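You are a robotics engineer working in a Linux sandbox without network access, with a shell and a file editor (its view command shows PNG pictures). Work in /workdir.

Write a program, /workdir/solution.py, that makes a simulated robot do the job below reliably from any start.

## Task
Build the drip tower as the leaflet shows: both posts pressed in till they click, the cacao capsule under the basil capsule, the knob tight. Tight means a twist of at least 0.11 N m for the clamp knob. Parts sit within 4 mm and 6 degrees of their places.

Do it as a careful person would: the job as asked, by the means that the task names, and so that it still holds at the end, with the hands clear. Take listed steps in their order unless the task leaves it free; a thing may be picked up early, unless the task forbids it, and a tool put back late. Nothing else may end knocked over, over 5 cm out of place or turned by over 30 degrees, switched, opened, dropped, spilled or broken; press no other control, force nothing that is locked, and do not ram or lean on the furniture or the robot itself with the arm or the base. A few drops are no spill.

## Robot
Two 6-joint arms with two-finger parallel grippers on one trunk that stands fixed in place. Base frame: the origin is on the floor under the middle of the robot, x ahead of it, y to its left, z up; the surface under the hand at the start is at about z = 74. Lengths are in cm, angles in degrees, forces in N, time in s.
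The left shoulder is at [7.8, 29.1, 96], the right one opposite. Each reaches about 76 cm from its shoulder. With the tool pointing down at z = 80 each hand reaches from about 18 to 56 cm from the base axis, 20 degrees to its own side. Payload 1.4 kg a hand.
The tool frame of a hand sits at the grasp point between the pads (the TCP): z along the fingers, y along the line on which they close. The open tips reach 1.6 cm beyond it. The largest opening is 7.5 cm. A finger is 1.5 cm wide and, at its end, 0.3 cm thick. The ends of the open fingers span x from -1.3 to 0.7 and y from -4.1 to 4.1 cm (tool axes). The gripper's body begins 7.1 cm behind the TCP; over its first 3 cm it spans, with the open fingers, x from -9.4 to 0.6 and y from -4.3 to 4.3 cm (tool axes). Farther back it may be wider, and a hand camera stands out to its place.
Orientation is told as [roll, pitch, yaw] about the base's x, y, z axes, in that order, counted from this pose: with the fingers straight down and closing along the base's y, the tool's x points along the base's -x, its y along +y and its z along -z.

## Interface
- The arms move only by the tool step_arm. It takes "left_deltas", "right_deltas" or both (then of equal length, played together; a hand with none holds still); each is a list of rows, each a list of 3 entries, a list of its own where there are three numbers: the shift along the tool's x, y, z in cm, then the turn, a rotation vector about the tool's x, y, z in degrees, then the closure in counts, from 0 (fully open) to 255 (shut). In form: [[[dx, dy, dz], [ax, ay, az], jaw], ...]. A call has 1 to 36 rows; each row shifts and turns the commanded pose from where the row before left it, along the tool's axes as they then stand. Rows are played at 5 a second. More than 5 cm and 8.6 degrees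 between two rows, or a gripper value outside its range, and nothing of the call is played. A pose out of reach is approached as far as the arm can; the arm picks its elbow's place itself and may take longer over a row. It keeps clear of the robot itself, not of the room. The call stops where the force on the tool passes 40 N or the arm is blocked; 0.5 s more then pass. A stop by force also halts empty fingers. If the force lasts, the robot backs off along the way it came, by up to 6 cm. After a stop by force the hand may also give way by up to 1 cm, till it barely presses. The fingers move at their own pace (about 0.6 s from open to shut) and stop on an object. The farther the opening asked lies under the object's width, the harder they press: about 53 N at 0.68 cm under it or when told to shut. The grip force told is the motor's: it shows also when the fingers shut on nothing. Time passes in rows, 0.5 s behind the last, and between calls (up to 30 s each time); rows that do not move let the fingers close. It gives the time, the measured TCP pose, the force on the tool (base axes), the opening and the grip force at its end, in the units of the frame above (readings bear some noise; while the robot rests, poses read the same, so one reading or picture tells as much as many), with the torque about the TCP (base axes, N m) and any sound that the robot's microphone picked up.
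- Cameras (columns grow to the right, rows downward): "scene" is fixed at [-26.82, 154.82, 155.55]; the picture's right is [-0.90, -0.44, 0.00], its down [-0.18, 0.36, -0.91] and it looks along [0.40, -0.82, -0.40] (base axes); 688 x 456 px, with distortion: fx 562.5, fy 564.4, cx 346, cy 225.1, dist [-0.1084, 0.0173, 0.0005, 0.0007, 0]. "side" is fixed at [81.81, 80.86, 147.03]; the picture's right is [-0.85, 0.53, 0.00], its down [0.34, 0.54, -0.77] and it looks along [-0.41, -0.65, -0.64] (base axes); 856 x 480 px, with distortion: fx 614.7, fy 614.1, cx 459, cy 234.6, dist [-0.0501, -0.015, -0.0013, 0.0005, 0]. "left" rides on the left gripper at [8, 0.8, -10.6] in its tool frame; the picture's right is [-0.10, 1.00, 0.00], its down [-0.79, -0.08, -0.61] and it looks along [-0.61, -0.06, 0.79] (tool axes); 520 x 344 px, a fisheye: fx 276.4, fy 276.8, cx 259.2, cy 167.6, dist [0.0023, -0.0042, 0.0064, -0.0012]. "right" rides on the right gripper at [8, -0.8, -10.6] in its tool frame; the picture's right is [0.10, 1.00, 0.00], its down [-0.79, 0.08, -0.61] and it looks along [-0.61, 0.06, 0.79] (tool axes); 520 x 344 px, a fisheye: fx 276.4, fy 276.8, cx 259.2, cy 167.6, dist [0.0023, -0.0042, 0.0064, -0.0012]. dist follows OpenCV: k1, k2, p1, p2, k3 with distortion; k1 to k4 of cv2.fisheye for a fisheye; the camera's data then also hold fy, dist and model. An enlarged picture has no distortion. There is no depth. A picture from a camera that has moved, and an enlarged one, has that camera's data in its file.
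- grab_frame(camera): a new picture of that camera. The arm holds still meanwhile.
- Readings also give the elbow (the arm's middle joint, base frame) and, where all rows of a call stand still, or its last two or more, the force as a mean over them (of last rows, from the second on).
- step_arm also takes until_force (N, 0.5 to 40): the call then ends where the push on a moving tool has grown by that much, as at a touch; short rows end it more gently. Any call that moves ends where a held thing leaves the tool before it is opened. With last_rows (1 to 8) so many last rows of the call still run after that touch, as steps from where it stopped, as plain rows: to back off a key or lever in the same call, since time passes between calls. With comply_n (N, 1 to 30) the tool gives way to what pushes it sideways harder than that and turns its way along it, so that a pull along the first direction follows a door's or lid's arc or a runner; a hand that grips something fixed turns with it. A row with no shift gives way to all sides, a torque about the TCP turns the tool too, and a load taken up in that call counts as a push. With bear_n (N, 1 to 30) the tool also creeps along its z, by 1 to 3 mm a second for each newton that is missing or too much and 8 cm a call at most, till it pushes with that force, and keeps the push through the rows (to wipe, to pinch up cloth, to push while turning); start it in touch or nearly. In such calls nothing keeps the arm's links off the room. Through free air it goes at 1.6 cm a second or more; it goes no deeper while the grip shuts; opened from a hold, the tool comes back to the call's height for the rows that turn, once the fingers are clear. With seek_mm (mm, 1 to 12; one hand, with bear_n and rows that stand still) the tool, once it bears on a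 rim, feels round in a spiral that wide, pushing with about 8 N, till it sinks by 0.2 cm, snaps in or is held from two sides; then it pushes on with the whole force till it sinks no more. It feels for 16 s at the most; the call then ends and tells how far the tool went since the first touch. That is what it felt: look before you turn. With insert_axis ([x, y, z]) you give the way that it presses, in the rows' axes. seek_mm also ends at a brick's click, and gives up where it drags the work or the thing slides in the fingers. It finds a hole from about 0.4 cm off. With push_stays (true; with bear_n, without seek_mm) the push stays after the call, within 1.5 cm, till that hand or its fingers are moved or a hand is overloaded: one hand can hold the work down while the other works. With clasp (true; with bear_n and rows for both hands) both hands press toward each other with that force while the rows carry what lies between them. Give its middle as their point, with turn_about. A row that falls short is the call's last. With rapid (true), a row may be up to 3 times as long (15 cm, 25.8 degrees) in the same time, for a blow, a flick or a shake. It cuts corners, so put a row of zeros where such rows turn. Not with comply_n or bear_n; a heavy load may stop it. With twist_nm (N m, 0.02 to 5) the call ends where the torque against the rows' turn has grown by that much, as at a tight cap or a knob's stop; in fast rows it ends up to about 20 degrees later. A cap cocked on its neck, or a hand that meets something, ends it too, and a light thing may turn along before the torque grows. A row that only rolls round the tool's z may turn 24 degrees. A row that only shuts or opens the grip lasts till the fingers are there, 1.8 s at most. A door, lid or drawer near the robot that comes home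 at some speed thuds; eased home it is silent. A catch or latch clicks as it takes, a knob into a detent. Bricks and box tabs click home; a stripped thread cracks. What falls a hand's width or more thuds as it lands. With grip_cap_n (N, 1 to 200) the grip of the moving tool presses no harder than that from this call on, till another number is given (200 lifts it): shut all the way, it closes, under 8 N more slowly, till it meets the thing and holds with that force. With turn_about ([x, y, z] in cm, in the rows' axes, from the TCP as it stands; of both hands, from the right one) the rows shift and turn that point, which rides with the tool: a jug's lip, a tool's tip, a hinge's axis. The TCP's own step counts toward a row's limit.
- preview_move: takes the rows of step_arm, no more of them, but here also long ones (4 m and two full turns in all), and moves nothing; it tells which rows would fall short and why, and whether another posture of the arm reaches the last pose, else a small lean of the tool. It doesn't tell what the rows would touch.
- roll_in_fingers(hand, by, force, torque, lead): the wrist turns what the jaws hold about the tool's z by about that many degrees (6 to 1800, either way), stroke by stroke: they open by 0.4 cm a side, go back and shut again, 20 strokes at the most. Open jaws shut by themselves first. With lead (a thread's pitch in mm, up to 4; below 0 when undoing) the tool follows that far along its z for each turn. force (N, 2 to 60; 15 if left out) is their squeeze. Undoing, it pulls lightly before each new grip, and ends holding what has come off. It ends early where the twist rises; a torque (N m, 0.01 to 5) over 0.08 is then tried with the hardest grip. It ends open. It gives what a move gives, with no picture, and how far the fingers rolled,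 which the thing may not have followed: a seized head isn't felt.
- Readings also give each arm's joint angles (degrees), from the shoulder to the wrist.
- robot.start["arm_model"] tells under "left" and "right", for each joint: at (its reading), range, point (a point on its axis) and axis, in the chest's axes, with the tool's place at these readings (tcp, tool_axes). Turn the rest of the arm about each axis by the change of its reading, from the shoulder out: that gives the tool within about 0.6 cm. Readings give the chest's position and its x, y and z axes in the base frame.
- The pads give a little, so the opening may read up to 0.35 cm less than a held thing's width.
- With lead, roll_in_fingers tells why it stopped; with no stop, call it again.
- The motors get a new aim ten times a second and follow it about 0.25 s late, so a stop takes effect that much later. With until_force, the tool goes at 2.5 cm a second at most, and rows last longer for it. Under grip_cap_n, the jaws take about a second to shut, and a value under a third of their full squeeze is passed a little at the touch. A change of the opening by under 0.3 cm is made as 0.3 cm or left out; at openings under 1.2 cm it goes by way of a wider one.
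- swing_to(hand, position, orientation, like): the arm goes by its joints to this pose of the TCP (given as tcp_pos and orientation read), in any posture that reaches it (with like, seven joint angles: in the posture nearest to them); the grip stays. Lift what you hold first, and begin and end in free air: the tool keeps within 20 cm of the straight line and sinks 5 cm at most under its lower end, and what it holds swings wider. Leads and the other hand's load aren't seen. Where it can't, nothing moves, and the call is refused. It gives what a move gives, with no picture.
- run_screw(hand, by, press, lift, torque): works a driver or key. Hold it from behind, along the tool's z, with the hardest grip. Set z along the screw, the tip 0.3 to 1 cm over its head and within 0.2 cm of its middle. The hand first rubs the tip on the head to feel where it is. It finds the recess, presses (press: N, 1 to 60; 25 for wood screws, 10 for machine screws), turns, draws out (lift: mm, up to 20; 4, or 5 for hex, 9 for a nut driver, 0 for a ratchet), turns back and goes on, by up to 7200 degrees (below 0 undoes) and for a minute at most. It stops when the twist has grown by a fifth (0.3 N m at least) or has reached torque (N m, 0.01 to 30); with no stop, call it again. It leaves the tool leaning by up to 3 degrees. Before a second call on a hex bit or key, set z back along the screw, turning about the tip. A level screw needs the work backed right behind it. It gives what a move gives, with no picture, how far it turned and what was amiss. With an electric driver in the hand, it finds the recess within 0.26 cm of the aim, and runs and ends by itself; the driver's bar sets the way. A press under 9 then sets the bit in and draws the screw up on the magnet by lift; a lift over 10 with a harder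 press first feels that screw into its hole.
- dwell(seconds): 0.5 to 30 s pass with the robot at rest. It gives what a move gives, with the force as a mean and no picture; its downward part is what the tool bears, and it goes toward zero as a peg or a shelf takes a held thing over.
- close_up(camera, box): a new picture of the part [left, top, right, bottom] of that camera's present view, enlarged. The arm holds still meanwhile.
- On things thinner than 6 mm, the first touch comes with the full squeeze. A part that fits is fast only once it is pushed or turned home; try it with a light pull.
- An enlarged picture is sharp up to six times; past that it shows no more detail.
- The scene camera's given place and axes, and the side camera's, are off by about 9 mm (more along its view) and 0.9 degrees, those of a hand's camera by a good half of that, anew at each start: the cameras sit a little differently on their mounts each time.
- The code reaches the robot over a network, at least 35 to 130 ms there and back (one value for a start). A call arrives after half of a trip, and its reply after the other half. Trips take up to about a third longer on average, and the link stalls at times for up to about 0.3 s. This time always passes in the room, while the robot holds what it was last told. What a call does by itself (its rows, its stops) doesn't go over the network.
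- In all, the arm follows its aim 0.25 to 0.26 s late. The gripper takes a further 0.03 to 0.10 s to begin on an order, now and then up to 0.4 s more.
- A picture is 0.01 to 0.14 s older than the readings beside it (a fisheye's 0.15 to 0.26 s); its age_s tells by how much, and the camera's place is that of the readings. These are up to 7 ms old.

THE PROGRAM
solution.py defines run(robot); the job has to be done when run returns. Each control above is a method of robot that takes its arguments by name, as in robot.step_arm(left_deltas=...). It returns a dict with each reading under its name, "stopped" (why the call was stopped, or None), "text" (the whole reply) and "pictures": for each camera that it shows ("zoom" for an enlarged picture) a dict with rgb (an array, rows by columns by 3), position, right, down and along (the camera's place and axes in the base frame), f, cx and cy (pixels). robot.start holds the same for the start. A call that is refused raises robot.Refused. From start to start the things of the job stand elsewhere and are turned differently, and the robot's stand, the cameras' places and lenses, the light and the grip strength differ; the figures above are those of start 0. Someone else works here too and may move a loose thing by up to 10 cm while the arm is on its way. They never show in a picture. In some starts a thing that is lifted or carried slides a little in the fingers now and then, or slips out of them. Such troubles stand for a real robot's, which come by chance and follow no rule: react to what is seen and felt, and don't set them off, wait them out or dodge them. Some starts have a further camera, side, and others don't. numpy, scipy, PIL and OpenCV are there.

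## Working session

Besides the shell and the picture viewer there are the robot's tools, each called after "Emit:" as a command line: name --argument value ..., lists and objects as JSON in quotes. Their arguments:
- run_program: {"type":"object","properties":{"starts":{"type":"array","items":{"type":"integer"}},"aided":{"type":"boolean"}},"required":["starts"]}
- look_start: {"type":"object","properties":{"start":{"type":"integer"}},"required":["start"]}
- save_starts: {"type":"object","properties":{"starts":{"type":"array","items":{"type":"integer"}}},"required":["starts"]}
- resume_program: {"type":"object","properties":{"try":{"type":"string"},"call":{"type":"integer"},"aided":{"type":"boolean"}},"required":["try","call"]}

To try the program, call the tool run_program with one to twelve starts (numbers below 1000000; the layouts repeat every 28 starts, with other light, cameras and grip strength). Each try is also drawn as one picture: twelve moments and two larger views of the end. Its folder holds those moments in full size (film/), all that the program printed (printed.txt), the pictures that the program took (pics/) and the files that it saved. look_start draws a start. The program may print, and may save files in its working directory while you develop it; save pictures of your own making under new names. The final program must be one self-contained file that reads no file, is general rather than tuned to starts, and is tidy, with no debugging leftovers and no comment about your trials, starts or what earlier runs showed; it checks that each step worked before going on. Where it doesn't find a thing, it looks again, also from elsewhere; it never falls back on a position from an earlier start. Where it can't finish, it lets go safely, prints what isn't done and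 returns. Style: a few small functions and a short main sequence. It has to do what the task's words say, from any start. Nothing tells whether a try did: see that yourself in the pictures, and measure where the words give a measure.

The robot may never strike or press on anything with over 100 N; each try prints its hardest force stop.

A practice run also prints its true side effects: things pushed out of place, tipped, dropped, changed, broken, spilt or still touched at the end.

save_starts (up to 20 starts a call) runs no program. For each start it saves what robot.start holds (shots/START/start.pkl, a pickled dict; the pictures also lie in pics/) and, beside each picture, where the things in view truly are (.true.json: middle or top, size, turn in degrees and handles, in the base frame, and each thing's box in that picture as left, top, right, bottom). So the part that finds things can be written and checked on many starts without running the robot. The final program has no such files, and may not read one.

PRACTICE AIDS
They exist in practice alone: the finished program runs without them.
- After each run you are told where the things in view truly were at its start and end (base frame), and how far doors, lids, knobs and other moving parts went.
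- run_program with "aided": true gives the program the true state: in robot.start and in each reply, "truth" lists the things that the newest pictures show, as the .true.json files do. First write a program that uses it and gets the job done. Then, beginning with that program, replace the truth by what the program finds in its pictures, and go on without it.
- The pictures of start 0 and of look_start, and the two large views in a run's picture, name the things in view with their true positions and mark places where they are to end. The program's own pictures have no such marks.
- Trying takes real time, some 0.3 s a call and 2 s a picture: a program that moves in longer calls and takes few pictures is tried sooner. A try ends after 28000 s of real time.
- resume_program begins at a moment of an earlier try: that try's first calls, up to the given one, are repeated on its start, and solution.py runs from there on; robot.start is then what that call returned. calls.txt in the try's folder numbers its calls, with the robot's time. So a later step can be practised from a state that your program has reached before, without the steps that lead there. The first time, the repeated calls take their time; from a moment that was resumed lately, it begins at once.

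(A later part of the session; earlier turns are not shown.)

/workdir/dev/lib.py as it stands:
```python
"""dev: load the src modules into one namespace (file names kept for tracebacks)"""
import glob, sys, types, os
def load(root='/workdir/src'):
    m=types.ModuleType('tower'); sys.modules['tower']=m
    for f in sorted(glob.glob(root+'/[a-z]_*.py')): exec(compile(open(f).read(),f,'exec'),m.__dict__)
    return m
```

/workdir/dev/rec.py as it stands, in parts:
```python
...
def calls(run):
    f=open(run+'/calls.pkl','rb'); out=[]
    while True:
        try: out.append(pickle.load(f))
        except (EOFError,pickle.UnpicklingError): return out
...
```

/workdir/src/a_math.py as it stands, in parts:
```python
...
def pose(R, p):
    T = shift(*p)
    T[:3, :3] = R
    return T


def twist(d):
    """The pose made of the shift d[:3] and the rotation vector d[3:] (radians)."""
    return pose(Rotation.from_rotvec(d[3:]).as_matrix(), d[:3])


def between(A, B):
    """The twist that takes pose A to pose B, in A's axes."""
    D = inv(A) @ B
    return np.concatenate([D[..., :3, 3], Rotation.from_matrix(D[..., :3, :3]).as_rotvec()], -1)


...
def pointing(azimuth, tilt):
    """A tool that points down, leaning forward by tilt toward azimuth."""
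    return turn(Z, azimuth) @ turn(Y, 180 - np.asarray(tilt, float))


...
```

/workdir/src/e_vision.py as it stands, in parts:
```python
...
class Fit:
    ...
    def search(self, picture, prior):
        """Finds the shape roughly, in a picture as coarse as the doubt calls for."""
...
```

Emit:
run_program --starts '[7,10,11,19,13,14]' --aided true

```text
start 7: the program ran to its end; ended at 376 s after 262 calls; force stops 0; side effects: none; picture: runs/022_start7/film.png
truly, at the start (base frame, cm): tower base middle [70.7, 6.0, 75.5], turned -88.0 degrees; small flask middle [35.9, 9.4, 77.2], turned -19.0 degrees; drip funnel middle [55.4, 29.1, 79.1], turned -108.0 degrees; small ring arm middle [49.7, 0.7, 74.8], turned -10.0 degrees; large ring arm middle [45.9, -21.1, 74.8], turned -100.0 degrees; infusion glass middle [71.8, 37.1, 77.4], turned 64.0 degrees; stem filter middle [50.1, 12.2, 77.6], turned 89.0 degrees; cacao capsule middle [36.8, -33.2, 75.1], turned 93.0 degrees; basil capsule middle [32.4, -10.6, 75.1], turned -124.0 degrees; drip spreader middle [35.5, 20.6, 74.8], turned -91.0 degrees; rum reservoir middle [37.1, 29.9, 77.7], turned 102.0 degrees; reservoir lid middle [44.5, 27.5, 74.8], turned -67.0 degrees; valve needle middle [61.7, -24.7, 78.5], turned -100.0 degrees; long post middle [64.0, -11.8, 84.0], turned -100.0 degrees; short post middle [62.8, -18.2, 83.0], turned -100.0 degrees; clamp knob middle [44.1, -34.9, 75.3], turned 151.0 degrees
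truly, at the end (base frame, cm): tower base middle [70.6, 6.0, 75.5], turned -89.0 degrees; small flask middle [35.9, 9.4, 77.2], turned -19.0 degrees; drip funnel middle [55.4, 29.1, 79.1], turned -108.0 degrees; small ring arm middle [39.6, 42.8, 74.8], turned -180.0 degrees; large ring arm middle [45.9, -21.1, 74.8], turned -100.0 degrees; infusion glass middle [71.8, 37.1, 77.4], turned 64.0 degrees; stem filter middle [50.1, 12.2, 77.6], turned 89.0 degrees; cacao capsule middle [36.8, -33.2, 75.1], turned 93.0 degrees; basil capsule middle [35.8, -14.5, 75.1], turned -124.0 degrees; drip spreader middle [35.5, 20.6, 74.8], turned -91.0 degrees; rum reservoir middle [37.1, 29.9, 77.7], turned 102.0 degrees; reservoir lid middle [44.5, 27.5, 74.8], turned -67.0 degrees; valve needle middle [61.7, -24.7, 78.5], turned -100.0 degrees; long post middle [64.0, -11.8, 84.0], turned -100.0 degrees; short post middle [62.8, -18.2, 83.0], turned -100.0 degrees; clamp knob middle [44.1, -34.9, 75.3], turned 151.0 degrees
small flask: the basil capsule is not where it was
small flask: stopped in row 3 (left hand): the arm was blocked (hand on something outside); the commanded pose is now the measured one
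small flask: stopped in row 3 (left hand): the arm was blocked (hand on something outside); the commanded pose is now the measured one
small flask: stopped in row 3 (left hand): the arm was blocked (hand on something outside); the commanded pose is now the measured one
small flask: stopped in row 3 (left hand): the arm was blocked (hand on something outside); the commanded pose is now the measured one
small flask: stopped in row 3 (left hand): the arm was blocked (hand on something outside); the commanded pose is now the measured one
small flask: stopped in row 3 (left hand): the arm was blocked (hand on something outside); the commanded pose is now the measured one
small flask: stopped in row 3 (left hand): the arm was blocked (hand on something outside); the commanded pose is now the measured one
small flask: stopped in row 3 (left hand): the arm was blocked; the commanded pose is now the measured one
ended: Trouble('the small flask could not be built in')
0 built; calls 262 wall 375 cpu 61 MB 482

start 10: the program ran to its end; ended at 430 s after 265 calls; force stops 0; side effects: none; picture: runs/022_start10/film.png
truly, at the start (base frame, cm): tower base middle [63.1, 3.8, 75.5], turned 22.0 degrees; small flask middle [42.6, -1.7, 77.2], turned -8.0 degrees; drip funnel middle [59.1, 20.1, 79.1], turned -95.0 degrees; small ring arm middle [43.7, -16.4, 74.8], turned 111.0 degrees; large ring arm middle [57.8, -25.8, 74.8], turned -91.0 degrees; infusion glass middle [49.7, 41.1, 77.4], turned 86.0 degrees; stem filter middle [42.3, 29.8, 77.6], turned 9.0 degrees; cacao capsule middle [47.3, -45.1, 75.1], turned 6.0 degrees; basil capsule middle [39.0, -31.7, 75.1], turned -15.0 degrees; drip spreader middle [45.1, 10.9, 74.8], turned -154.0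 degrees; rum reservoir middle [44.0, 20.7, 77.7], turned -79.0 degrees; reservoir lid middle [70.9, 22.3, 74.8], turned -42.0 degrees; valve needle middle [67.8, -33.1, 78.5], turned -111.0 degrees; long post middle [72.4, -20.8, 84.0], turned -111.0 degrees; short post middle [70.1, -26.9, 83.0], turned -111.0 degrees; clamp knob middle [48.2, -35.4, 75.3], turned 97.0 degrees
truly, at the end (base frame, cm): tower base middle [62.9, 3.8, 75.5], turned 22.0 degrees; small flask middle [32.8, 13.0, 77.2], turned 8.0 degrees; drip funnel middle [59.1, 20.1, 79.1], turned -95.0 degrees; small ring arm middle [43.7, -16.4, 74.8], turned 111.0 degrees; large ring arm middle [57.8, -25.8, 74.8], turned -91.0 degrees; infusion glass middle [49.7, 41.1, 77.4], turned 86.0 degrees; stem filter middle [42.3, 29.8, 77.6], turned 9.0 degrees; cacao capsule middle [47.3, -45.1, 75.1], turned 6.0 degrees; basil capsule middle [39.0, -31.7, 75.1], turned -15.0 degrees; drip spreader middle [45.1, 10.9, 74.8], turned -154.0 degrees; rum reservoir middle [44.0, 20.7, 77.7], turned -79.0 degrees; reservoir lid middle [70.9, 22.3, 74.8], turned -42.0 degrees; valve needle middle [67.8, -33.1, 78.5], turned -111.0 degrees; long post middle [72.4, -20.8, 84.0], turned -111.0 degrees; short post middle [70.1, -26.9, 83.0], turned -111.0 degrees; clamp knob middle [48.2, -35.4, 75.3], turned 97.0 degrees
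small flask: stopped in row 2 (left hand): the arm was blocked (hand on something outside); the commanded pose is now the measured one
small flask: stopped in row 3 (left hand): the arm was blocked (hand on something outside); the commanded pose is now the measured one
small flask: stopped in row 3 (left hand): the arm was blocked (hand on something outside); the commanded pose is now the measured one
small flask: stopped in row 3 (left hand): the arm was blocked (hand on something outside); the commanded pose is now the measured one
small flask: stopped in row 3 (left hand): the arm was blocked (hand on something outside); the commanded pose is now the measured one
small flask: stopped in row 3 (left hand): the arm was blocked (hand on something outside); the commanded pose is now the measured one
small flask: stopped in row 3 (left hand): the arm was blocked (hand on something outside); the commanded pose is now the measured one
small flask: stopped in row 3 (left hand): the arm was blocked (hand on something outside); the commanded pose is now the measured one
small flask: stopped in row 3 (left hand): the arm was blocked (hand on something outside); the commanded pose is now the measured one
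ended: Trouble('the small flask could not be built in')
0 built; calls 265 wall 385 cpu 63 MB 533

start 11: the program ran to its end; ended at 2152 s after 1349 calls; force stops 0; side effects: none; picture: runs/022_start11/film.png
truly, at the start (base frame, cm): tower base middle [54.2, 6.3, 75.5], turned -84.0 degrees; small flask middle [36.8, 18.9, 77.2], turned 176.0 degrees; drip funnel middle [67.2, 29.2, 79.1], turned -94.0 degrees; small ring arm middle [39.2, -7.2, 74.8], turned 107.0 degrees; large ring arm middle [70.0, -3.8, 74.8], turned -109.0 degrees; infusion glass middle [38.0, 39.9, 77.4], turned 175.0 degrees; stem filter middle [66.4, 16.7, 77.6], turned -32.0 degrees; cacao capsule middle [42.4, -21.3, 75.1], turned 26.0 degrees; basil capsule middle [57.8, -31.5, 75.1], turned -153.0 degrees; drip spreader middle [39.1, 6.9, 74.8], turned -24.0 degrees; rum reservoir middle [37.4, 49.2, 77.7], turned 106.0 degrees; reservoir lid middle [41.3, 27.8, 74.8], turned -116.0 degrees; valve needle middle [58.6, -22.2, 78.5], turned -89.0 degrees; long post middle [58.4, -9.1, 84.0], turned -89.0 degrees; short post middle [58.5, -15.6, 83.0], turned -89.0 degrees; clamp knob middle [50.9, -11.7, 75.3], turned -68.0 degrees
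truly, at the end (base frame, cm): tower base middle [37.4, -2.2, 75.5], turned -166.0 degrees; small flask middle [34.1, -3.2, 79.6], turned 146.0 degrees; drip funnel middle [34.1, -3.2, 83.5], turned -137.0 degrees; small ring arm middle [37.2, -2.1, 89.3], turned -168.0 degrees; large ring arm middle [37.0, -2.1, 99.3], turned -169.0 degrees; infusion glass middle [33.9, -2.9, 89.5], turned 96.0 degrees; stem filter middle [33.9, -3.0, 91.0], turned -63.0 degrees; cacao capsule middle [33.9, -3.0, 88.9], turned 55.0 degrees; basil capsule middle [33.8, -3.0, 91.0], turned -110.0 degrees; drip spreader middle [33.8, -3.0, 93.1], turned -27.0 degrees; rum reservoir middle [34.0, -2.7, 100.0], turned 27.0 degrees; reservoir lid middle [34.0, -2.7, 103.9], turned -163.0 degrees; valve needle middle [34.0, -2.6, 102.3], turned -46.0 degrees; long post middle [42.2, -1.1, 82.5], turned -78.0 degrees; short post middle [42.2, -1.1, 94.7], turned -79.0 degrees; clamp knob middle [42.2, -1.1, 101.4], turned -49.0 degrees
small flask: the tower base is not where it was
small flask: stopped in row 1 (right hand): the held thing left the tool; the commanded pose is now the measured one
small flask: the tower base is not where it was
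small flask: stopped in row 1 (right hand): the held thing left the tool; the commanded pose is now the measured one
small flask: stopped in row 1 (right hand): the held thing left the tool; the commanded pose is now the measured one
large ring arm: stopped in row 2 (left hand): the arm was blocked (hand on something outside); the commanded pose is now the measured one
large ring arm: the large ring arm is not where it was
finished
15 built; calls 1349 wall 2328 cpu 115 MB 522

start 19: the program ran to its end; ended at 2083 s after 1650 calls; force stops 0; side effects: none; picture: runs/022_start19/film.png
truly, at the start (base frame, cm): tower base middle [39.2, -2.5, 75.5], turned -39.0 degrees; small flask middle [45.6, 24.8, 77.2], turned -82.0 degrees; drip funnel middle [57.2, 18.0, 79.1], turned -90.0 degrees; small ring arm middle [43.4, -25.9, 74.8], turned -107.0 degrees; large ring arm middle [58.0, 1.6, 74.8], turned -101.0 degrees; infusion glass middle [33.8, 18.6, 77.4], turned -166.0 degrees; stem filter middle [38.9, 39.2, 77.6], turned 152.0 degrees; cacao capsule middle [44.7, -41.8, 75.1], turned -3.0 degrees; basil capsule middle [63.4, -37.1, 75.1], turned -74.0 degrees; drip spreader middle [78.0, 31.3, 74.8], turned -58.0 degrees; rum reservoir middle [67.9, 19.8, 77.7], turned -89.0 degrees; reservoir lid middle [43.0, 47.9, 74.8], turned -107.0 degrees; valve needle middle [57.8, -26.4, 78.5], turned -107.0 degrees; long post middle [61.6, -13.9, 84.0], turned -107.0 degrees; short post middle [59.7, -20.1, 83.0], turned -107.0 degrees; clamp knob middle [33.6, -25.2, 75.3], turned 141.0 degrees
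truly, at the end (base frame, cm): tower base middle [40.0, -3.4, 75.5], turned -165.0 degrees; small flask middle [36.8, -4.3, 79.6], turned -112.0 degrees; drip funnel middle [36.8, -4.2, 83.5], turned -120.0 degrees; small ring arm middle [39.9, -3.5, 89.3], turned -165.0 degrees; large ring arm middle [58.0, 1.6, 74.8], turned -101.0 degrees; infusion glass middle [36.7, -4.4, 89.5], turned 165.0 degrees; stem filter middle [36.7, -4.4, 91.0], turned 95.0 degrees; cacao capsule middle [36.6, -4.4, 88.9], turned 55.0 degrees; basil capsule middle [36.6, -4.4, 91.0], turned -11.0 degrees; drip spreader middle [66.4, 27.3, 74.8], turned -128.0 degrees; rum reservoir middle [67.9, 19.8, 77.7], turned -89.0 degrees; reservoir lid middle [43.0, 47.9, 74.8], turned -107.0 degrees; valve needle middle [57.8, -26.4, 78.5], turned -107.0 degrees; long post middle [44.9, -2.1, 82.5], turned -75.0 degrees; short post middle [44.9, -2.1, 94.7], turned -74.0 degrees; clamp knob middle [33.6, -25.2, 75.3], turned 141.0 degrees
drip spreader: the drip spreader cannot be found
drip spreader: the drip spreader cannot be found
drip spreader: the drip spreader cannot be found
drip spreader: the drip spreader cannot be found
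drip spreader: the drip spreader cannot be found
drip spreader: the drip spreader cannot be found
drip spreader: the drip spreader cannot be found
drip spreader: the drip spreader cannot be found
drip spreader: the drip spreader cannot be found
ended: Trouble('the drip spreader could not be built in')
9 built; calls 1650 wall 1690 cpu 222 MB 551

start 13: the program ran to its end; ended at 1838 s after 1163 calls; force stops 0; side effects: none; picture: runs/022_start13/film.png
truly, at the start (base frame, cm): tower base middle [47.2, 6.9, 75.5], turned 98.0 degrees; small flask middle [36.5, 24.5, 77.2], turned -155.0 degrees; drip funnel middle [65.8, 10.8, 79.1], turned -83.0 degrees; small ring arm middle [42.8, -17.9, 74.8], turned -171.0 degrees; large ring arm middle [43.6, -29.9, 74.8], turned 167.0 degrees; infusion glass middle [72.9, 17.5, 77.4], turned -13.0 degrees; stem filter middle [34.5, 4.3, 77.6], turned -127.0 degrees; cacao capsule middle [49.4, -44.5, 75.1], turned 132.0 degrees; basil capsule middle [69.0, -43.7, 75.1], turned -156.0 degrees; drip spreader middle [43.3, 36.1, 74.8], turned 54.0 degrees; rum reservoir middle [49.8, 30.0, 77.3], turned -88.0 degrees; reservoir lid middle [33.6, 14.5, 74.8], turned 56.0 degrees; valve needle middle [60.1, -38.0, 78.5], turned -91.0 degrees; long post middle [60.4, -24.9, 84.0], turned -91.0 degrees; short post middle [60.3, -31.4, 83.0], turned -91.0 degrees; clamp knob middle [42.8, -41.4, 75.3], turned -19.0 degrees
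truly, at the end (base frame, cm): tower base middle [39.6, -3.9, 75.5], turned 167.0 degrees; small flask middle [36.3, -3.2, 79.6], turned 177.0 degrees; drip funnel middle [36.4, -3.2, 83.5], turned -103.0 degrees; small ring arm middle [39.4, -4.0, 89.3], turned 168.0 degrees; large ring arm middle [39.2, -4.0, 99.3], turned 168.0 degrees; infusion glass middle [36.2, -3.2, 89.5], turned -56.0 degrees; stem filter middle [36.2, -3.2, 91.0], turned -120.0 degrees; cacao capsule middle [36.1, -3.3, 88.9], turned 179.0 degrees; basil capsule middle [36.1, -3.2, 91.0], turned -123.0 degrees; drip spreader middle [36.2, -3.1, 93.1], turned 36.0 degrees; rum reservoir middle [36.1, -3.2, 100.0], turned 35.0 degrees; reservoir lid middle [36.1, -3.2, 103.9], turned 28.0 degrees; valve needle middle [36.0, -3.2, 102.3], turned -28.0 degrees; long post middle [44.5, -5.1, 82.5], turned -102.0 degrees; short post middle [44.5, -5.0, 94.7], turned -101.0 degrees; clamp knob middle [44.5, -5.0, 101.4], turned 19.0 degrees
small ring arm: the small ring arm is not where it was
short post: the long post is not where it was
large ring arm: the large ring arm is not where it was
finished
15 built; calls 1163 wall 2020 cpu 138 MB 576

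start 14: the program ran to its end; ended at 1739 s after 1123 calls; force stops 0; side effects: none; picture: runs/022_start14/film.png
truly, at the start (base frame, cm): tower base middle [55.8, -3.6, 75.5], turned -138.0 degrees; small flask middle [41.8, 22.1, 77.2], turned 89.0 degrees; drip funnel middle [54.6, 20.0, 79.1], turned -90.0 degrees; small ring arm middle [29.5, -23.9, 74.8], turned -29.0 degrees; large ring arm middle [28.5, -6.2, 74.8], turned -163.0 degrees; infusion glass middle [28.1, 38.3, 77.4], turned -97.0 degrees; stem filter middle [60.6, 12.3, 77.6], turned 5.0 degrees; cacao capsule middle [44.1, -49.2, 75.1], turned 113.0 degrees; basil capsule middle [23.5, -39.8, 75.1], turned 6.0 degrees; drip spreader middle [43.4, 43.2, 74.8], turned 179.0 degrees; rum reservoir middle [40.0, 39.1, 77.4], turned -43.0 degrees; reservoir lid middle [32.8, 8.2, 74.8], turned -48.0 degrees; valve needle middle [56.2, -34.0, 78.5], turned -80.0 degrees; long post middle [54.0, -21.1, 84.0], turned -80.0 degrees; short post middle [55.1, -27.5, 83.0], turned -80.0 degrees; clamp knob middle [43.0, -26.4, 75.3], turned -162.0 degrees
truly, at the end (base frame, cm): tower base middle [40.3, -3.0, 75.5], turned -171.0 degrees; small flask middle [36.9, -3.6, 79.6], turned 53.0 degrees; drip funnel middle [37.0, -3.6, 83.5], turned -125.0 degrees; small ring arm middle [40.1, -3.0, 89.1], turned -171.0 degrees; large ring arm middle [39.7, -3.0, 99.3], turned -172.0 degrees; infusion glass middle [36.8, -3.5, 89.2], turned 151.0 degrees; stem filter middle [36.6, -3.4, 90.7], turned -31.0 degrees; cacao capsule middle [36.7, -3.4, 88.7], turned -179.0 degrees; basil capsule middle [36.7, -3.4, 90.8], turned 132.0 degrees; drip spreader middle [36.6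, -3.4, 92.9], turned 70.0 degrees; rum reservoir middle [36.6, -3.6, 99.9], turned 97.0 degrees; reservoir lid middle [36.4, -3.6, 103.8], turned -54.0 degrees; valve needle middle [36.4, -3.5, 102.2], turned -36.0 degrees; long post middle [45.2, -2.2, 82.5], turned -81.0 degrees; short post middle [45.1, -2.2, 94.8], turned -81.0 degrees; clamp knob middle [44.9, -2.3, 101.5], turned -133.0 degrees
rum reservoir: the rum reservoir is not where it was
finished
15 built; calls 1123 wall 2095 cpu 146 MB 593
```

```bash
cd /workdir; dev/lg 022_start7 0 200 | cut -c1-230 | head -70
```

```text
 0 survey_all
 94 missing [] leaning []
 94 advance small flask
 94 set_aside basil capsule
 94 take basil capsule right tilt10 cost1.1
 97 look right caps:.92/68
 100 look right caps:.18/68
 101 look right caps:.20/68
 101 !! Lost the basil capsule is not where it was
 101 clear_hands
 103 advance small flask
 103 search basil capsule
 116 missing [] leaning []
 117 advance small flask
 117 set_aside small ring arm
 117 take small ring arm left tilt5 cost4.3
 121 look left arm:.88/142 filt:.90/17
 124 look left arm:.86/129 filt:.88/18
 131 look left arm:.87/70 filt:.82/27
 131 held w .84 f 31.2 [-.27 .17 .06 -.16 .29 -2.53]
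 131 put_down left
 135 look left arm:.87/80 rese:.83/49
 138 push [.01 -.06 .1 -.06 .3 .27] F [.1, -.3, .5] w .82 z 75.94 foot [45.15 43.08 74.27] lean .3
 140 push [.05 -.07 .22 -.05 .4 .37] F [.4, .6, 1.5] w .82 z 75.90 foot [45.18 43.14 74.24] lean .4
 140 lowered to .24 [-.01 .14] true [39.6, 42.8, 74.8] yaw-180.0 tilt0 z[74.0, 75.6]
 140 let_go left .82
 145 look left arm:.93/136 rese:.79/33
 146 advance small flask
 146 pull_nearer tower base
 150 look left base:.83/138 rack:.96/19
 152 push [.15 -. .06 -.69 .1 .27] F [6.0, -2.7, 3.7] w .0 z 77.82 
 153 push [-.13 -.53 -.42 1.36 -.33 .14] F [10.1, -4.5, .3] w .0 z 77.84 
 154 push [-.2 -.41 -.55 1.77 -.2 .27] F [-3.2, 2.6, 4.6] w .0 z 77.68 
 155 !! Stopped stopped in row 3 (left hand): the arm was blocked (hand on something outside); the commanded pose is now the measured one
 155 clear_hands
 156 let_go left .00
 160 advance small flask
 160 pull_nearer tower base
 163 look left base:.85/138 post:.85/12 rack:.98/24
 165 push [.12 .2 .14 -.27 .33 .36] F [.5, .0, 5.3] w .0 z 77.78 
 166 push [-.21 -.34 -.3 1.85 -.31 .32] F [10.3, -5.4, -1.3] w .0 z 77.84 
 167 push [-.08 -.51 -.41 2.16 -.35 .18] F [5.2, -1.8, 2.9] w .0 z 77.86 
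 168 push [-.08 -.41 -.36 2.06 -.33 .32] F [-1.1, .8, 4.3] w .0 z 77.83 
 169 push [-.17 -.54 -.41 2.46 -.37 .18] F [8.4, -3.1, 1.9] w .0 z 77.89 
 170 !! Stopped stopped in row 3 (left hand): the arm was blocked (hand on something outside); the commanded pose is now the measured one
 170 clear_hands
 171 let_go left .00
 175 advance small flask
 175 pull_nearer tower base
 178 look left base:.87/152 post:.86/13 rack:.98/24
 180 push [.37 .26 .09 -.47 .33 .29] F [-9.1, 4.3, 5.6] w .0 z 77.71 
 181 push [.02 -.41 -.34 1.77 -.19 .11] F [8.8, -3.7, .7] w .0 z 77.85 
 182 push [-.1 -.52 -.29 2.28 -.23 -.04] F [10.5, -4.6, .0] w .0 z 77.98 
 183 !! Stopped stopped in row 3 (left hand): the arm was blocked (hand on something outside); the commanded pose is now the measured one
 183 clear_hands
 184 let_go left .00
 188 advance small flask
 188 pull_nearer tower base
 191 look left base:.87/138 post:.91/13 rack:.97/23
 193 push [.19 .22 .13 -.22 .19 .26] F [1.1, -.3, 4.0] w .0 z 77.79 
 194 push [-.03 -.36 -.31 2.32 -.35 .07] F [11.0, -6.3, -.7] w .0 z 77.87 
 195 push [-.11 -.51 -.33 2.43 -.37 -.08] F [11.2, -5.2, -.6] w .0 z 77.96 
 196 push [-.14 -.49 -.31 2.33 -.37 -.08] F [8.5, -3.6, 2.8] w .0 z 77.96 
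 197 push [-.21 -.47 -.24 2.49 -.56 .43] F [7.4, -1.9, 3.0] w .0 z 78.01 
 198 !! Stopped stopped in row 3 (left hand): the arm was blocked (hand on something outside); the commanded pose is now the measured one
 198 clear_hands
 199 let_go left .00
```

```bash
cd /workdir; grep -n "pull_nearer\|!!\|missing" runs/022_start19/log.txt | head -30 | cut -c1-200; for s in 11 13 14; do echo $s; grep -B4 '!!' runs/022_start$s/log.txt | cut -c1-200; done
```

```text
2:  94  missing [] leaning []
283: 606    pull_nearer drip spreader
291: 629    missing [] leaning []
294: 630    pull_nearer drip spreader
302: 652    missing [] leaning []
305: 653    pull_nearer drip spreader
315: 677    missing [] leaning []
318: 678    pull_nearer drip spreader
326: 700    missing [] leaning []
329: 701    pull_nearer drip spreader
338: 724    missing [] leaning []
341: 725    pull_nearer drip spreader
352: 750    missing [] leaning []
355: 751    pull_nearer drip spreader
363: 773    missing [] leaning []
366: 774    pull_nearer drip spreader
374: 796    missing [] leaning []
377: 797    pull_nearer drip spreader
386: 820    missing [] leaning []
389: 821    pull_nearer drip spreader
398: 844    missing ['drip spreader'] leaning []
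400: 917    missing ['drip spreader'] leaning []
401: 917    !! Trouble the drip spreader cannot be found
405: 931    missing ['drip spreader'] leaning []
407: 999    missing [] leaning [('drip spreader', 174)]
410: 999    pull_nearer drip spreader
423:1026    missing ['drip spreader'] leaning []
425:1094    missing ['drip spreader'] leaning []
426:1094    !! Trouble the drip spreader cannot be found
430:1108    missing ['drip spreader'] leaning []
11
 151     look left base:0.80/142 arm:0.92/155 rack:0.97/33
 157     push [ 0.54 -0.53 -0.1   1.75  1.13  1.34] F [5.8, -3.1, 1.1] w 2.73 z 78.46 foot [56.06  6.1  74.14] lean 1.6
 158     push [ 0.54 -0.67 -0.06  1.87  1.09  1.24] F [7.1, -5.4, 1.5] w 2.73 z 78.50 foot [56.06  6.13 74.19] lean 1.7
 159     push [ 0.49 -0.64 -0.12  1.92  0.77  1.54] F [5.1, -5.0, 3.0] w 2.73 z 78.41 foot [55.96  6.23 74.12] lean 1.5
 160      !! Stopped stopped in row 4 (left hand): the held thing left the tool; the commanded pose is now the measured one
 160    let_go left 2.80
 165     look left base:0.26/129 spre:0.87/30 post:0.94/43
 166     look left base:0.57/145 spre:0.85/30 post:0.92/42 rack:0.96/25
 166    !! Lost the tower base is not where it was
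--
 194     push [0.01 0.32 0.17 0.47 0.66 1.18] F [14.2, -1.6, 1.6] w 2.78 z 78.20 foot [54.8   6.56 74.21] lean 0.7
 195     push [-0.08  0.61  0.14 -0.88  0.24  0.92] F [11.0, 0.3, 2.6] w 2.81 z 78.14 foot [54.65  6.34 74.2 ] lean 1.3
 196     push [0.11 0.24 0.06 0.21 1.01 0.81] F [9.8, -1.8, 4.7] w 2.81 z 78.16 foot [54.    6.55 74.2 ] lean 1.0
 197     push [ 0.2   0.69  0.19 -0.58  0.69 -1.71] F [9.3, 1.9, 4.3] w 2.78 z 78.31 foot [53.98  6.03 74.28] lean 0.8
 198      !! Stopped stopped in row 3 (right hand): the held thing left the tool; the commanded pose is now the measured one
--
 215     push [ 0.16  0.79 -0.08 -1.05  0.85  2.15] F [8.4, 2.0, 2.5] w 2.81 z 78.15 foot [53.85  6.1  74.22] lean 2.1
 216     push [ 0.15  0.45 -0.03 -0.42  0.54  1.74] F [3.4, -0.7, 3.3] w 2.78 z 78.16 foot [53.49  6.02 74.16] lean 1.2
 217     push [ 0.23  0.55 -0.   -0.52  0.86  1.19] F [11.0, 2.7, 2.8] w 2.78 z 78.23 foot [53.25  5.93 74.24] lean 1.3
 218     push [ 0.2   0.37  0.07 -0.12  0.59  0.63] F [11.2, 1.5, 4.1] w 2.78 z 78.28 foot [52.78  5.77 74.22] lean 0.7
 219      !! Stopped stopped in row 2 (right hand): the arm was blocked; the commanded pose is now the measured one
 219    let_go right 2.80
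 220       !! Stopped stopped in row 1 (right hand): the held thing left the tool; the commanded pose is now the measured one
--
 236     push [ 0.44  0.6  -0.1  -0.94  1.28  1.62] F [8.8, 4.0, 2.2] w 2.78 z 78.22 foot [52.38  5.71 74.27] lean 1.9
 237     push [ 0.37  0.33  0.05 -0.49  0.84  1.13] F [11.7, 6.8, 1.3] w 2.78 z 78.32 foot [52.02  5.55 74.3 ] lean 1.2
 238     push [ 0.36  0.23  0.04 -0.54  0.74  0.57] F [13.1, 8.0, 2.0] w 2.78 z 78.30 foot [51.58  5.34 74.26] lean 1.0
 239     push [ 0.22  0.22  0.09 -0.63  0.53 -0.58] F [10.9, 6.0, 3.6] w 2.81 z 78.30 foot [51.15  4.85 74.22] lean 0.7
 240      !! Stopped stopped in row 3 (right hand): the held thing left the tool; the commanded pose is now the measured one
 240    let_go right 2.80
 245     look right base:0.13/148 spre:0.92/45 knob:0.80/53 rack:0.87/24
 246     look right base:0.19/128 spre:0.91/45 knob:0.78/53 rack:0.89/24
 246    !! Lost the tower base is not where it was
--
 261  advance small flask
 261   drag right tower base
 264     look right base:0.93/177 flas:0.90/53 spre:0.87/27 arm:0.90/87 rack:0.94/22
 270     push [ 0.35  0.36 -0.11 -0.84  0.75  0.9 ] F [-2.3, 0.1, 2.1] w 2.73 z 78.37 foot [51.12  4.9  74.15] lean 1.3
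 271      !! Stopped stopped in row 2 (right hand): the arm was blocked; the commanded pose is now the measured one
 271    let_go right 2.80
 272       !! Stopped stopped in row 1 (right hand): the held thing left the tool; the commanded pose is now the measured one
--
 286     push [ 0.41  0.38 -0.07 -0.55  0.65  0.87] F [2.7, 2.6, 3.6] w 2.73 z 78.34 foot [51.02  5.04 74.19] lean 1.0
 287     push [ 0.56  0.49 -0.12 -0.64  1.39  1.88] F [7.9, 4.3, 1.9] w 2.73 z 78.36 foot [50.95  5.07 74.28] lean 1.9
 288     push [ 0.54  0.52 -0.12 -1.28  1.57  0.79] F [11.3, 7.1, 1.5] w 2.73 z 78.36 foot [50.99  4.93 74.31] lean 2.2
 289     push [ 0.44  0.34 -0.07 -0.84  1.23  0.82] F [10.1, 6.0, 1.4] w 2.73 z 78.36 foot [50.74  4.78 74.26] lean 1.6
 290      !! Stopped stopped in row 2 (right hand): the arm was blocked; the commanded pose is now the measured one
 290    let_go right 2.80
 291       !! Stopped stopped in row 1 (right hand): the held thing left the tool; the commanded pose is now the measured one
--
 293   let_go right 0.00
 296  advance small flask
 296   drag right tower base
 299     look right base:0.92/175 flas:0.90/53 spre:0.88/33 rack:0.93/21
 305      !! Stopped stopped in row 7 (right hand): the held thing left the tool; the commanded pose is now the measured one
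--
 311  advance small flask
 311   drag right tower base
 314     look right base:0.90/169 flas:0.92/35 spre:0.88/31 arm:0.88/94 rack:0.98/22
 320     push [ 0.28  0.49 -0.22 -0.49  0.64  0.79] F [7.4, 5.2, 1.9] w 2.73 z 78.31 foot [50.79  4.48 74.  ] lean 1.0
 321      !! Stopped stopped in row 2 (right hand): the arm was blocked; the commanded pose is now the measured one
--
 326    base [50.9   4.93] -110 wanted [ 38.33  -3.6  179.76] true [48.9, 5.1, 75.5] yaw-110.0 tilt0 z[74.0, 77.0]
 327  advance small flask
 327   drag right tower base
 330     look right base:0.91/170 flas:0.91/41 spre:0.85/33 arm:0.88/94 rack:0.96/22
 335      !! Stopped stopped in row 2 (right hand): the held thing left the tool; the commanded pose is now the measured one
--
 341   drag right tower base
 344     look right base:0.93/173 flas:0.87/53 spre:0.84/30 arm:0.89/90 rack:0.94/21
 350     push [ 0.22  0.54 -0.18 -0.59  0.73  0.8 ] F [6.5, 4.7, 3.0] w 2.75 z 78.25 foot [50.86  4.38 74.03] lean 1.1
 351     push [ 0.59  0.4  -0.34 -0.48  1.44  1.31] F [3.5, 3.0, 0.8] w 2.75 z 78.23 foot [50.72  4.5  74.06] lean 1.7
 352      !! Stopped stopped in row 3 (right hand): the arm was blocked; the commanded pose is now the measured one
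--
 368     push [ 0.45  0.53 -0.3  -0.76  1.56  1.06] F [6.8, 4.4, 1.1] w 2.73 z 78.31 foot [50.82  4.38 74.08] lean 1.9
 369     push [ 0.43  0.28 -0.28 -0.37  1.17  0.29] F [6.7, 5.2, 2.1] w 2.73 z 78.31 foot [50.54  4.28 74.  ] lean 1.3
 370     push [ 0.23  0.26 -0.17 -0.44  0.59 -0.12] F [12.5, 8.1, 1.4] w 2.75 z 78.33 foot [50.16  3.86 73.99] lean 0.7
 371     push [ 0.2   0.07 -0.16 -0.04  1.07 -0.01] F [10.5, 6.9, 2.9] w 2.75 z 78.34 foot [49.53  3.6  73.99] lean 1.1
 372      !! Stopped stopped in row 4 (right hand): the held thing left the tool; the commanded pose is now the measured one
--
 389     push [ 0.4   0.35 -0.21 -0.48  0.97  1.09] F [9.1, 5.1, 1.0] w 2.89 z 78.02 foot [48.83  3.   74.03] lean 1.2
 390     push [ 0.24  0.1  -0.12 -0.2   0.84  0.45] F [9.6, 5.9, 2.1] w 2.92 z 78.05 foot [48.31  2.7  74.03] lean 0.9
 391     push [ 0.21  0.2  -0.14  0.15  0.75  0.62] F [8.9, 6.5, 2.8] w 2.92 z 78.02 foot [47.89  2.37 73.97] lean 0.7
 392     push [ 0.05  0.17 -0.08  0.25  0.49  0.09] F [11.4, 8.1, 1.0] w 2.92 z 78.04 foot [47.35  1.89 73.95] lean 0.5
 393      !! Stopped stopped in row 3 (right hand): the arm was blocked; the commanded pose is now the measured one
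--
 941      push [ 0.2   0.5  -0.45 -0.36  0.57 -0.04] F [-0.4, -0.7, 4.1] w 0.0 z 75.57 
 942      push [ 0.26  0.45 -0.43 -0.64  0.35 -0.25] F [-3.4, 0.4, 4.7] w 0.0 z 75.54 
 943      push [ 0.32  0.57 -0.44 -0.67  0.63 -0.27] F [4.9, -3.8, 1.5] w 0.0 z 75.62 
 944      push [ 0.47  0.54 -0.48 -0.59  0.63 -0.28] F [2.1, -2.3, 3.4] w 0.0 z 75.55 
 945       !! Stopped stopped in row 2 (left hand): the arm was blocked (hand on something outside); the commanded pose is now the measured one
--
 950   set_aside large ring arm
 950    pull_nearer large ring arm
 953      look left arm:0.09/126 rack:1.02/15
 954      look left arm:0.23/143 rack:1.02/20
 954     !! Lost the large ring arm is not where it was
--
1172     swing 73->-47 False [-0.13 -0.03 -0.37 -0.64  1.61 -0.75] [0.08, -0.03, 0.02] true [42.2, -1.1, 101.6] yaw76.0 tilt0 z[100.3, 102.9]
1177     swing 73->-47 False [-0.05 -0.13 -0.33 -0.56  1.61 -0.78] [0.09, 0.03, 0.07] true [42.2, -1.1, 101.5] yaw-44.0 tilt0 z[100.2, 102.8]
1182     swing 73->-47 False [-0.22  0.   -0.4  -0.62  1.51 -0.75] [0.13, -0.01, 0.05] true [42.2, -1.1, 101.5] yaw-166.0 tilt0 z[100.2, 102.8]
1187     swing 73->-47 False [ 0.   -0.11 -0.36 -0.54  1.41 -0.89] [0.04, -0.12, 0.01] true [42.2, -1.1, 101.4] yaw75.0 tilt0 z[100.1, 102.7]
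1192      !! Stopped stopped in row 27 (right hand): the torque grew by the amount asked; the commanded pose is now the measured one
1192     swing 73->-44 True [-0.06  0.   -0.29 -0.38  1.2   0.  ] [-0.01, 0.03, -0.14] true [42.3, -1.1, 101.4] yaw-42.0 tilt0 z[100.1, 102.7]
1197      !! Stopped stopped in row 6 (right hand): the torque grew by the amount asked; the commanded pose is now the measured one
1197     swing 13->-3 True [ 0.   -0.01 -0.33 -0.43  0.2   0.  ] [0.07, -0.01, -0.11] true [42.3, -1.1, 101.4] yaw-51.0 tilt0 z[100.1, 102.7]
1202      !! Stopped stopped in row 3 (right hand): the torque grew by the amount asked; the commanded pose is now the measured one
13
 331   take small ring arm right tilt20 cost1.9
 334     look right arm:0.85/132 base:0.99/43 post:0.94/13 arm:0.70/56
 337     look right arm:0.06/143 base:1.00/33 arm:0.71/40
 338     look right arm:0.09/151 base:1.00/33 arm:0.68/47
 338    !! Lost the small ring arm is not where it was
--
 431      look left post:0.00/6 post:0.97/34 arm:0.89/55
 432      look right post:0.00/9 post:0.87/51 arm:0.92/23
 433      look left post:0.00/6 post:0.98/31 arm:0.90/57
 434      look right post:0.00/9 post:0.85/54 arm:0.94/23
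 434     !! Lost the long post is not where it was
--
 788     look right arm:0.86/133 knob:0.79/31 rack:0.82/31
 791     look right arm:0.79/155 knob:0.83/23 rack:0.87/18
 798     look right arm:0.64/99 knob:0.83/15 rack:0.83/29
 799     look right arm:0.67/100 knob:0.87/17 rack:0.85/29
 799    !! Lost the large ring arm is not where it was
--
 977     swing 49->-81 False [ 0.12 -0.    0.02  0.2  -0.31  0.26] [-0.12, 0.13, -0.01] true [44.5, -5.1, 101.6] yaw141.0 tilt0 z[100.3, 102.9]
 982     swing 49->-81 False [ 0.14  0.01 -0.12  0.06 -0.03 -0.07] [-0.01, -0.07, 0.04] true [44.5, -5.0, 101.5] yaw10.0 tilt0 z[100.2, 102.8]
 987     swing 49->-81 False [ 0.08 -0.02 -0.14 -0.03  0.07  0.15] [-0.12, 0.04, 0.06] true [44.5, -5.1, 101.5] yaw-120.0 tilt0 z[100.2, 102.8]
 992     swing 49->-81 False [ 0.1  -0.03 -0.22  0.19  0.28  0.14] [-0.06, -0.01, 0.05] true [44.5, -5.0, 101.4] yaw112.0 tilt0 z[100.1, 102.7]
 997      !! Stopped stopped in row 20 (right hand): the torque grew by the amount asked; the commanded pose is now the measured one
 997     swing 49->-39 True [ 0.28 -0.05 -0.08 -0.19 -0.49 -0.  ] [-0.02, -0.05, -0.07] true [44.5, -5.0, 101.4] yaw24.0 tilt0 z[100.1, 102.7]
1002     swing -16->-81 False [-0.45  0.   -0.35 -0.16  1.39  0.92] [0.0, 0.05, 0.02] true [44.5, -5.0, 101.4] yaw22.0 tilt0 z[100.1, 102.7]
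1007      !! Stopped stopped in row 18 (right hand): the torque grew by the amount asked; the commanded pose is now the measured one
1007     swing 49->-23 True [ 0.35 -0.05 -0.13 -0.22 -0.29 -0.  ] [-0.02, 0.04, -0.12] true [44.5, -5.0, 101.4] yaw19.0 tilt0 z[100.1, 102.7]
1012      !! Stopped stopped in row 3 (right hand): the torque grew by the amount asked; the commanded pose is now the measured one
1012     swing -16->-23 True [-0.17 -0.03 -0.2  -0.54  0.07  0.  ] [0.06, 0.0, -0.02] true [44.5, -5.0, 101.4] yaw19.0 tilt0 z[100.1, 102.7]
1017      !! Stopped stopped in row 4 (right hand): the torque grew by the amount asked; the commanded pose is now the measured one
14
 214     push [ 0.23  0.78 -0.15  0.35  0.79  0.36] F [9.2, -4.6, 3.1] w 2.74 z 78.38 foot [55.42 -3.51 73.98] lean 0.8
 215     push [ 0.3   0.77 -0.14  0.35  0.98  0.34] F [12.1, -3.7, 3.2] w 2.74 z 78.42 foot [55.3  -3.4  74.02] lean 1.0
 216     push [ 0.06  0.09 -0.06  1.01  0.37 -0.33] F [12.0, -4.6, 3.1] w 2.74 z 78.41 foot [54.44 -3.01 73.91] lean 1.1
 217     push [-0.07  0.03  0.02  0.59 -0.11 -0.79] F [11.8, -1.9, 3.4] w 2.74 z 78.43 foot [53.38 -2.93 73.92] lean 0.8
 218      !! Stopped stopped in row 3 (right hand): the arm was blocked; the commanded pose is now the measured one
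--
 936     swing 58->-64 False [ 0.    0.22 -0.1   0.37  1.73 -0.24] [0.04, 0.08, 0.06] true [45.2, -2.2, 101.7] yaw-24.0 tilt0 z[100.4, 103.0]
 941     swing 58->-64 False [ 0.07  0.25 -0.25  0.51  1.93 -0.4 ] [0.03, -0.07, 0.05] true [45.2, -2.2, 101.6] yaw-145.0 tilt0 z[100.3, 102.9]
 946     swing 58->-64 False [ 0.04  0.21 -0.15  0.37  1.82 -0.24] [0.1, -0.04, 0.09] true [45.1, -2.2, 101.6] yaw94.0 tilt0 z[100.3, 102.9]
 951     swing 58->-64 False [-0.01  0.22 -0.31  0.42  2.32 -0.07] [0.06, -0.06, 0.05] true [45.2, -2.1, 101.5] yaw-27.0 tilt0 z[100.2, 102.9]
 956      !! Stopped stopped in row 22 (right hand): the torque grew by the amount asked; the commanded pose is now the measured one
 956     swing 58->-44 True [ 0.23  0.22 -0.09  0.28  1.48 -0.  ] [0.04, 0.06, 0.04] true [45.2, -2.1, 101.5] yaw-127.0 tilt0 z[100.2, 102.8]
 961      !! Stopped stopped in row 7 (right hand): the torque grew by the amount asked; the commanded pose is now the measured one
 961     swing -3->-29 True [-0.08  0.05 -0.23 -0.35  0.33  0.  ] [-0.02, 0.07, 0.05] true [45.2, -2.1, 101.5] yaw-133.0 tilt0 z[100.2, 102.8]
 966      !! Stopped stopped in row 3 (right hand): the torque grew by the amount asked; the commanded pose is now the measured one
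--
 975  advance rum reservoir
 975   take rum reservoir left tilt30 cost2.9
 979     look left rese:0.06/119 rack:0.17/99
 980     look left rese:0.08/120 rack:0.21/119
 980    !! Lost the rum reservoir is not where it was
```

```bash
cd /workdir/dev; export OMP_NUM_THREADS=1 OPENBLAS_NUM_THREADS=1; cat t11.py; cat > t21.py <<'E'
"""when is the arm 'blocked'?"""
from off import *
import re
def meas(r,a):
    R=Rotation.from_euler('xyz',r[a+'_orientation'],degrees=True).as_matrix(); return pose(R,r[a+'_tcp_pos'])@pointing(0,0)
rows=[]
for run in sys.argv[1:]:
    L=rec.calls('../runs/'+run); cmd={a:meas(L[0][2],a) for a in('left','right')}; now=dict(cmd)
    for i,(k,kw,r) in enumerate(L[1:],1):
        if k!='step_arm': continue
        a='left' if 'left_deltas' in kw else 'right'; P=[cmd[a]]
        for d,w,j in kw[a+'_deltas']: P.append(P[-1]@twist(np.r_[d,np.radians(w)]))
        M=meas(r,a); s=r['stopped'] or ''; n=int(re.search(r'row (\d+)',s).group(1)) if s else len(P)-1
        lag=between(M,P[n]); lag0=between(now[a],P[0]); mv=between(now[a],M); cm=between(P[0],P[n])
        e=lambda t:(norm(t[:3]),norm(t[3:])/DEG)
        if 'blocked' in s or (e(lag)[0]>3 and not s): rows.append(('B' if s else '-',run[-7:],i,n,len(P)-1,*np.round([*e(lag0),*e(lag),*e(mv),*e(cm)],1),'outside' in s))
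        cmd[a]=M if s else P[-1]
        for b in cmd: now[b]=meas(r,b)
        if s:
            for b in cmd: cmd[b]=now[b]
print('kind run call row of | lag0 cm deg | lag cm deg | moved | commanded')
for r in [r for r in rows if r[0]=='B'][:45]: print(*r)
ok=[r for r in rows if r[0]=='-']; print(len(ok))
for r in sorted(ok,key=lambda r:-r[7])[:25]: print(*r)
E
python t21.py 022_start7 022_start10 022_start11 022_start19 022_start14 022_start13
```

```text
from off import *
L=rec.calls(glob.glob('../runs/'+sys.argv[1]+'*')[0]); a,b=int(sys.argv[2]),int(sys.argv[3])
for i in range(a,b+1):
    k,kw,r=L[i]
    if k!='step_arm': print(i,k); continue
    h='left' if 'left_deltas' in kw else 'right'; rows=kw[h+'_deltas']
    print(i,h,len(rows),np.sum([x[0] for x in rows],0),np.sum([x[1] for x in rows],0),r[h+'_tcp_pos'],r[h+'_orientation'],r[h+'_joint angles'],r[h+'_wrist_force'],r['stopped'])
print(L[b][2]['text'][:600])
kind run call row of | lag0 cm deg | lag cm deg | moved | commanded
B _start7 155 3 3 6.4 10.8 9.2 15.7 0.9 2.0 1.9 2.9 True
B _start7 170 3 3 7.7 12.7 10.7 18.7 1.3 3.0 1.9 2.9 True
B _start7 183 3 3 4.6 7.5 6.8 11.7 0.7 1.9 1.6 2.3 True
B _start7 198 3 3 7.7 12.9 9.8 16.3 0.9 1.4 1.6 2.2 True
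B _start7 213 3 3 7.5 12.9 10.2 17.4 1.0 1.9 1.8 2.7 True
B _start7 227 3 3 6.0 10.4 8.7 15.2 0.9 2.1 1.9 2.8 True
B _start7 241 3 3 6.2 10.5 8.8 15.2 0.9 2.2 1.8 2.6 True
B _start7 256 3 3 7.6 12.5 9.8 15.7 1.0 1.1 1.6 2.3 False
B start10 131 2 2 7.9 13.8 10.4 19.0 1.0 3.1 1.5 2.1 True
B start10 147 3 3 7.2 12.9 10.1 18.1 0.9 1.9 2.0 3.3 True
B start10 163 3 3 6.6 11.9 9.4 17.5 1.0 2.7 1.9 3.0 True
B start10 179 3 3 7.4 13.3 10.3 18.7 1.0 2.2 2.0 3.3 True
B start10 195 3 3 6.6 11.8 9.8 18.1 1.2 3.1 2.0 3.3 True
B start10 211 3 3 6.8 12.0 9.9 18.2 1.2 2.9 2.0 3.3 True
B start10 227 3 3 6.4 11.1 9.2 16.7 0.9 2.5 2.0 3.2 True
B start10 242 3 3 5.4 9.5 7.9 14.5 0.8 2.2 1.8 2.9 True
B start10 259 3 3 10.4 18.6 13.4 24.3 1.2 2.4 1.9 3.3 True
B start11 219 2 2 8.8 19.7 10.3 23.6 1.2 2.8 1.1 3.1 False
B start11 271 2 2 5.4 12.3 7.4 16.8 0.8 2.2 1.4 2.5 False
B start11 290 2 2 9.0 21.0 10.5 24.7 0.6 1.0 1.5 3.0 False
B start11 321 2 2 5.4 12.1 7.1 16.2 0.4 1.9 1.3 2.4 False
B start11 352 3 3 6.4 14.7 8.3 19.4 0.5 1.4 1.4 3.4 False
B start11 393 3 3 7.9 18.9 8.4 20.0 0.6 2.5 0.7 3.3 False
B start11 945 2 2 7.1 11.2 8.5 14.0 0.6 1.9 1.1 0.9 True
B start14 218 3 3 9.3 19.1 9.8 20.9 0.3 3.0 0.8 3.3 False
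258
- start11 691 5 5 9.8 20.3 10.7 22.4 0.5 1.1 1.3 3.2 False
- start10 258 3 3 8.6 15.1 10.4 18.6 0.1 0.4 1.9 3.3 False
- start11 239 3 3 9.4 22.0 9.8 22.8 0.5 3.2 0.9 3.6 False
- start11 690 4 4 8.9 18.2 9.8 20.3 0.3 0.7 1.2 2.9 False
- start11 238 2 2 8.5 20.0 9.4 22.0 0.5 1.5 1.4 2.8 False
- start14 216 2 2 8.8 16.7 9.4 18.5 0.9 1.2 1.4 2.8 False
- start14 217 4 4 9.4 18.5 9.3 19.1 1.0 1.9 1.6 4.9 False
- start11 371 2 2 8.7 19.7 9.2 21.5 0.7 1.3 1.3 2.0 False
- start11 197 6 6 8.4 18.1 9.0 19.2 0.3 5.3 2.9 9.1 False
- start11 289 3 3 7.9 18.5 9.0 21.0 0.2 1.0 1.4 3.2 False
- start11 689 5 5 7.8 15.4 8.9 18.2 0.0 0.3 1.1 3.1 False
- start11 218 2 2 7.8 17.8 8.8 19.7 0.5 1.9 1.4 3.0 False
- start14 215 2 2 7.5 13.9 8.8 16.7 0.2 0.2 1.5 2.7 False
- start14 403 4 4 7.9 12.9 8.8 14.4 0.2 0.6 1.1 2.1 False
- start11 370 3 3 7.7 17.8 8.7 19.7 0.5 1.9 1.4 3.2 False
- start19 412 5 5 7.4 14.5 8.7 17.3 0.2 0.2 1.6 3.0 False
- start10 257 3 3 6.7 11.8 8.6 15.1 0.1 0.0 2.0 3.3 False
- start11 237 3 3 7.4 17.6 8.5 20.0 0.4 1.3 1.4 3.3 False
- start11 415 2 2 8.2 18.4 8.5 18.6 0.8 2.4 0.9 2.3 False
- start11 196 3 3 7.5 16.8 8.4 18.1 0.8 2.4 1.8 2.4 False
- start11 416 3 3 8.5 18.6 8.3 18.6 0.9 3.0 0.7 3.1 False
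- start11 414 2 2 8.0 18.2 8.2 18.4 0.7 2.6 0.8 3.0 False
- start14 237 3 3 7.9 15.4 8.1 16.7 1.1 1.5 1.6 4.1 False
- start11 413 2 2 7.7 17.4 8.0 18.2 0.7 2.4 0.9 2.7 False
- start14 238 3 3 8.1 16.7 8.0 16.7 0.9 2.0 0.8 3.4 False
```

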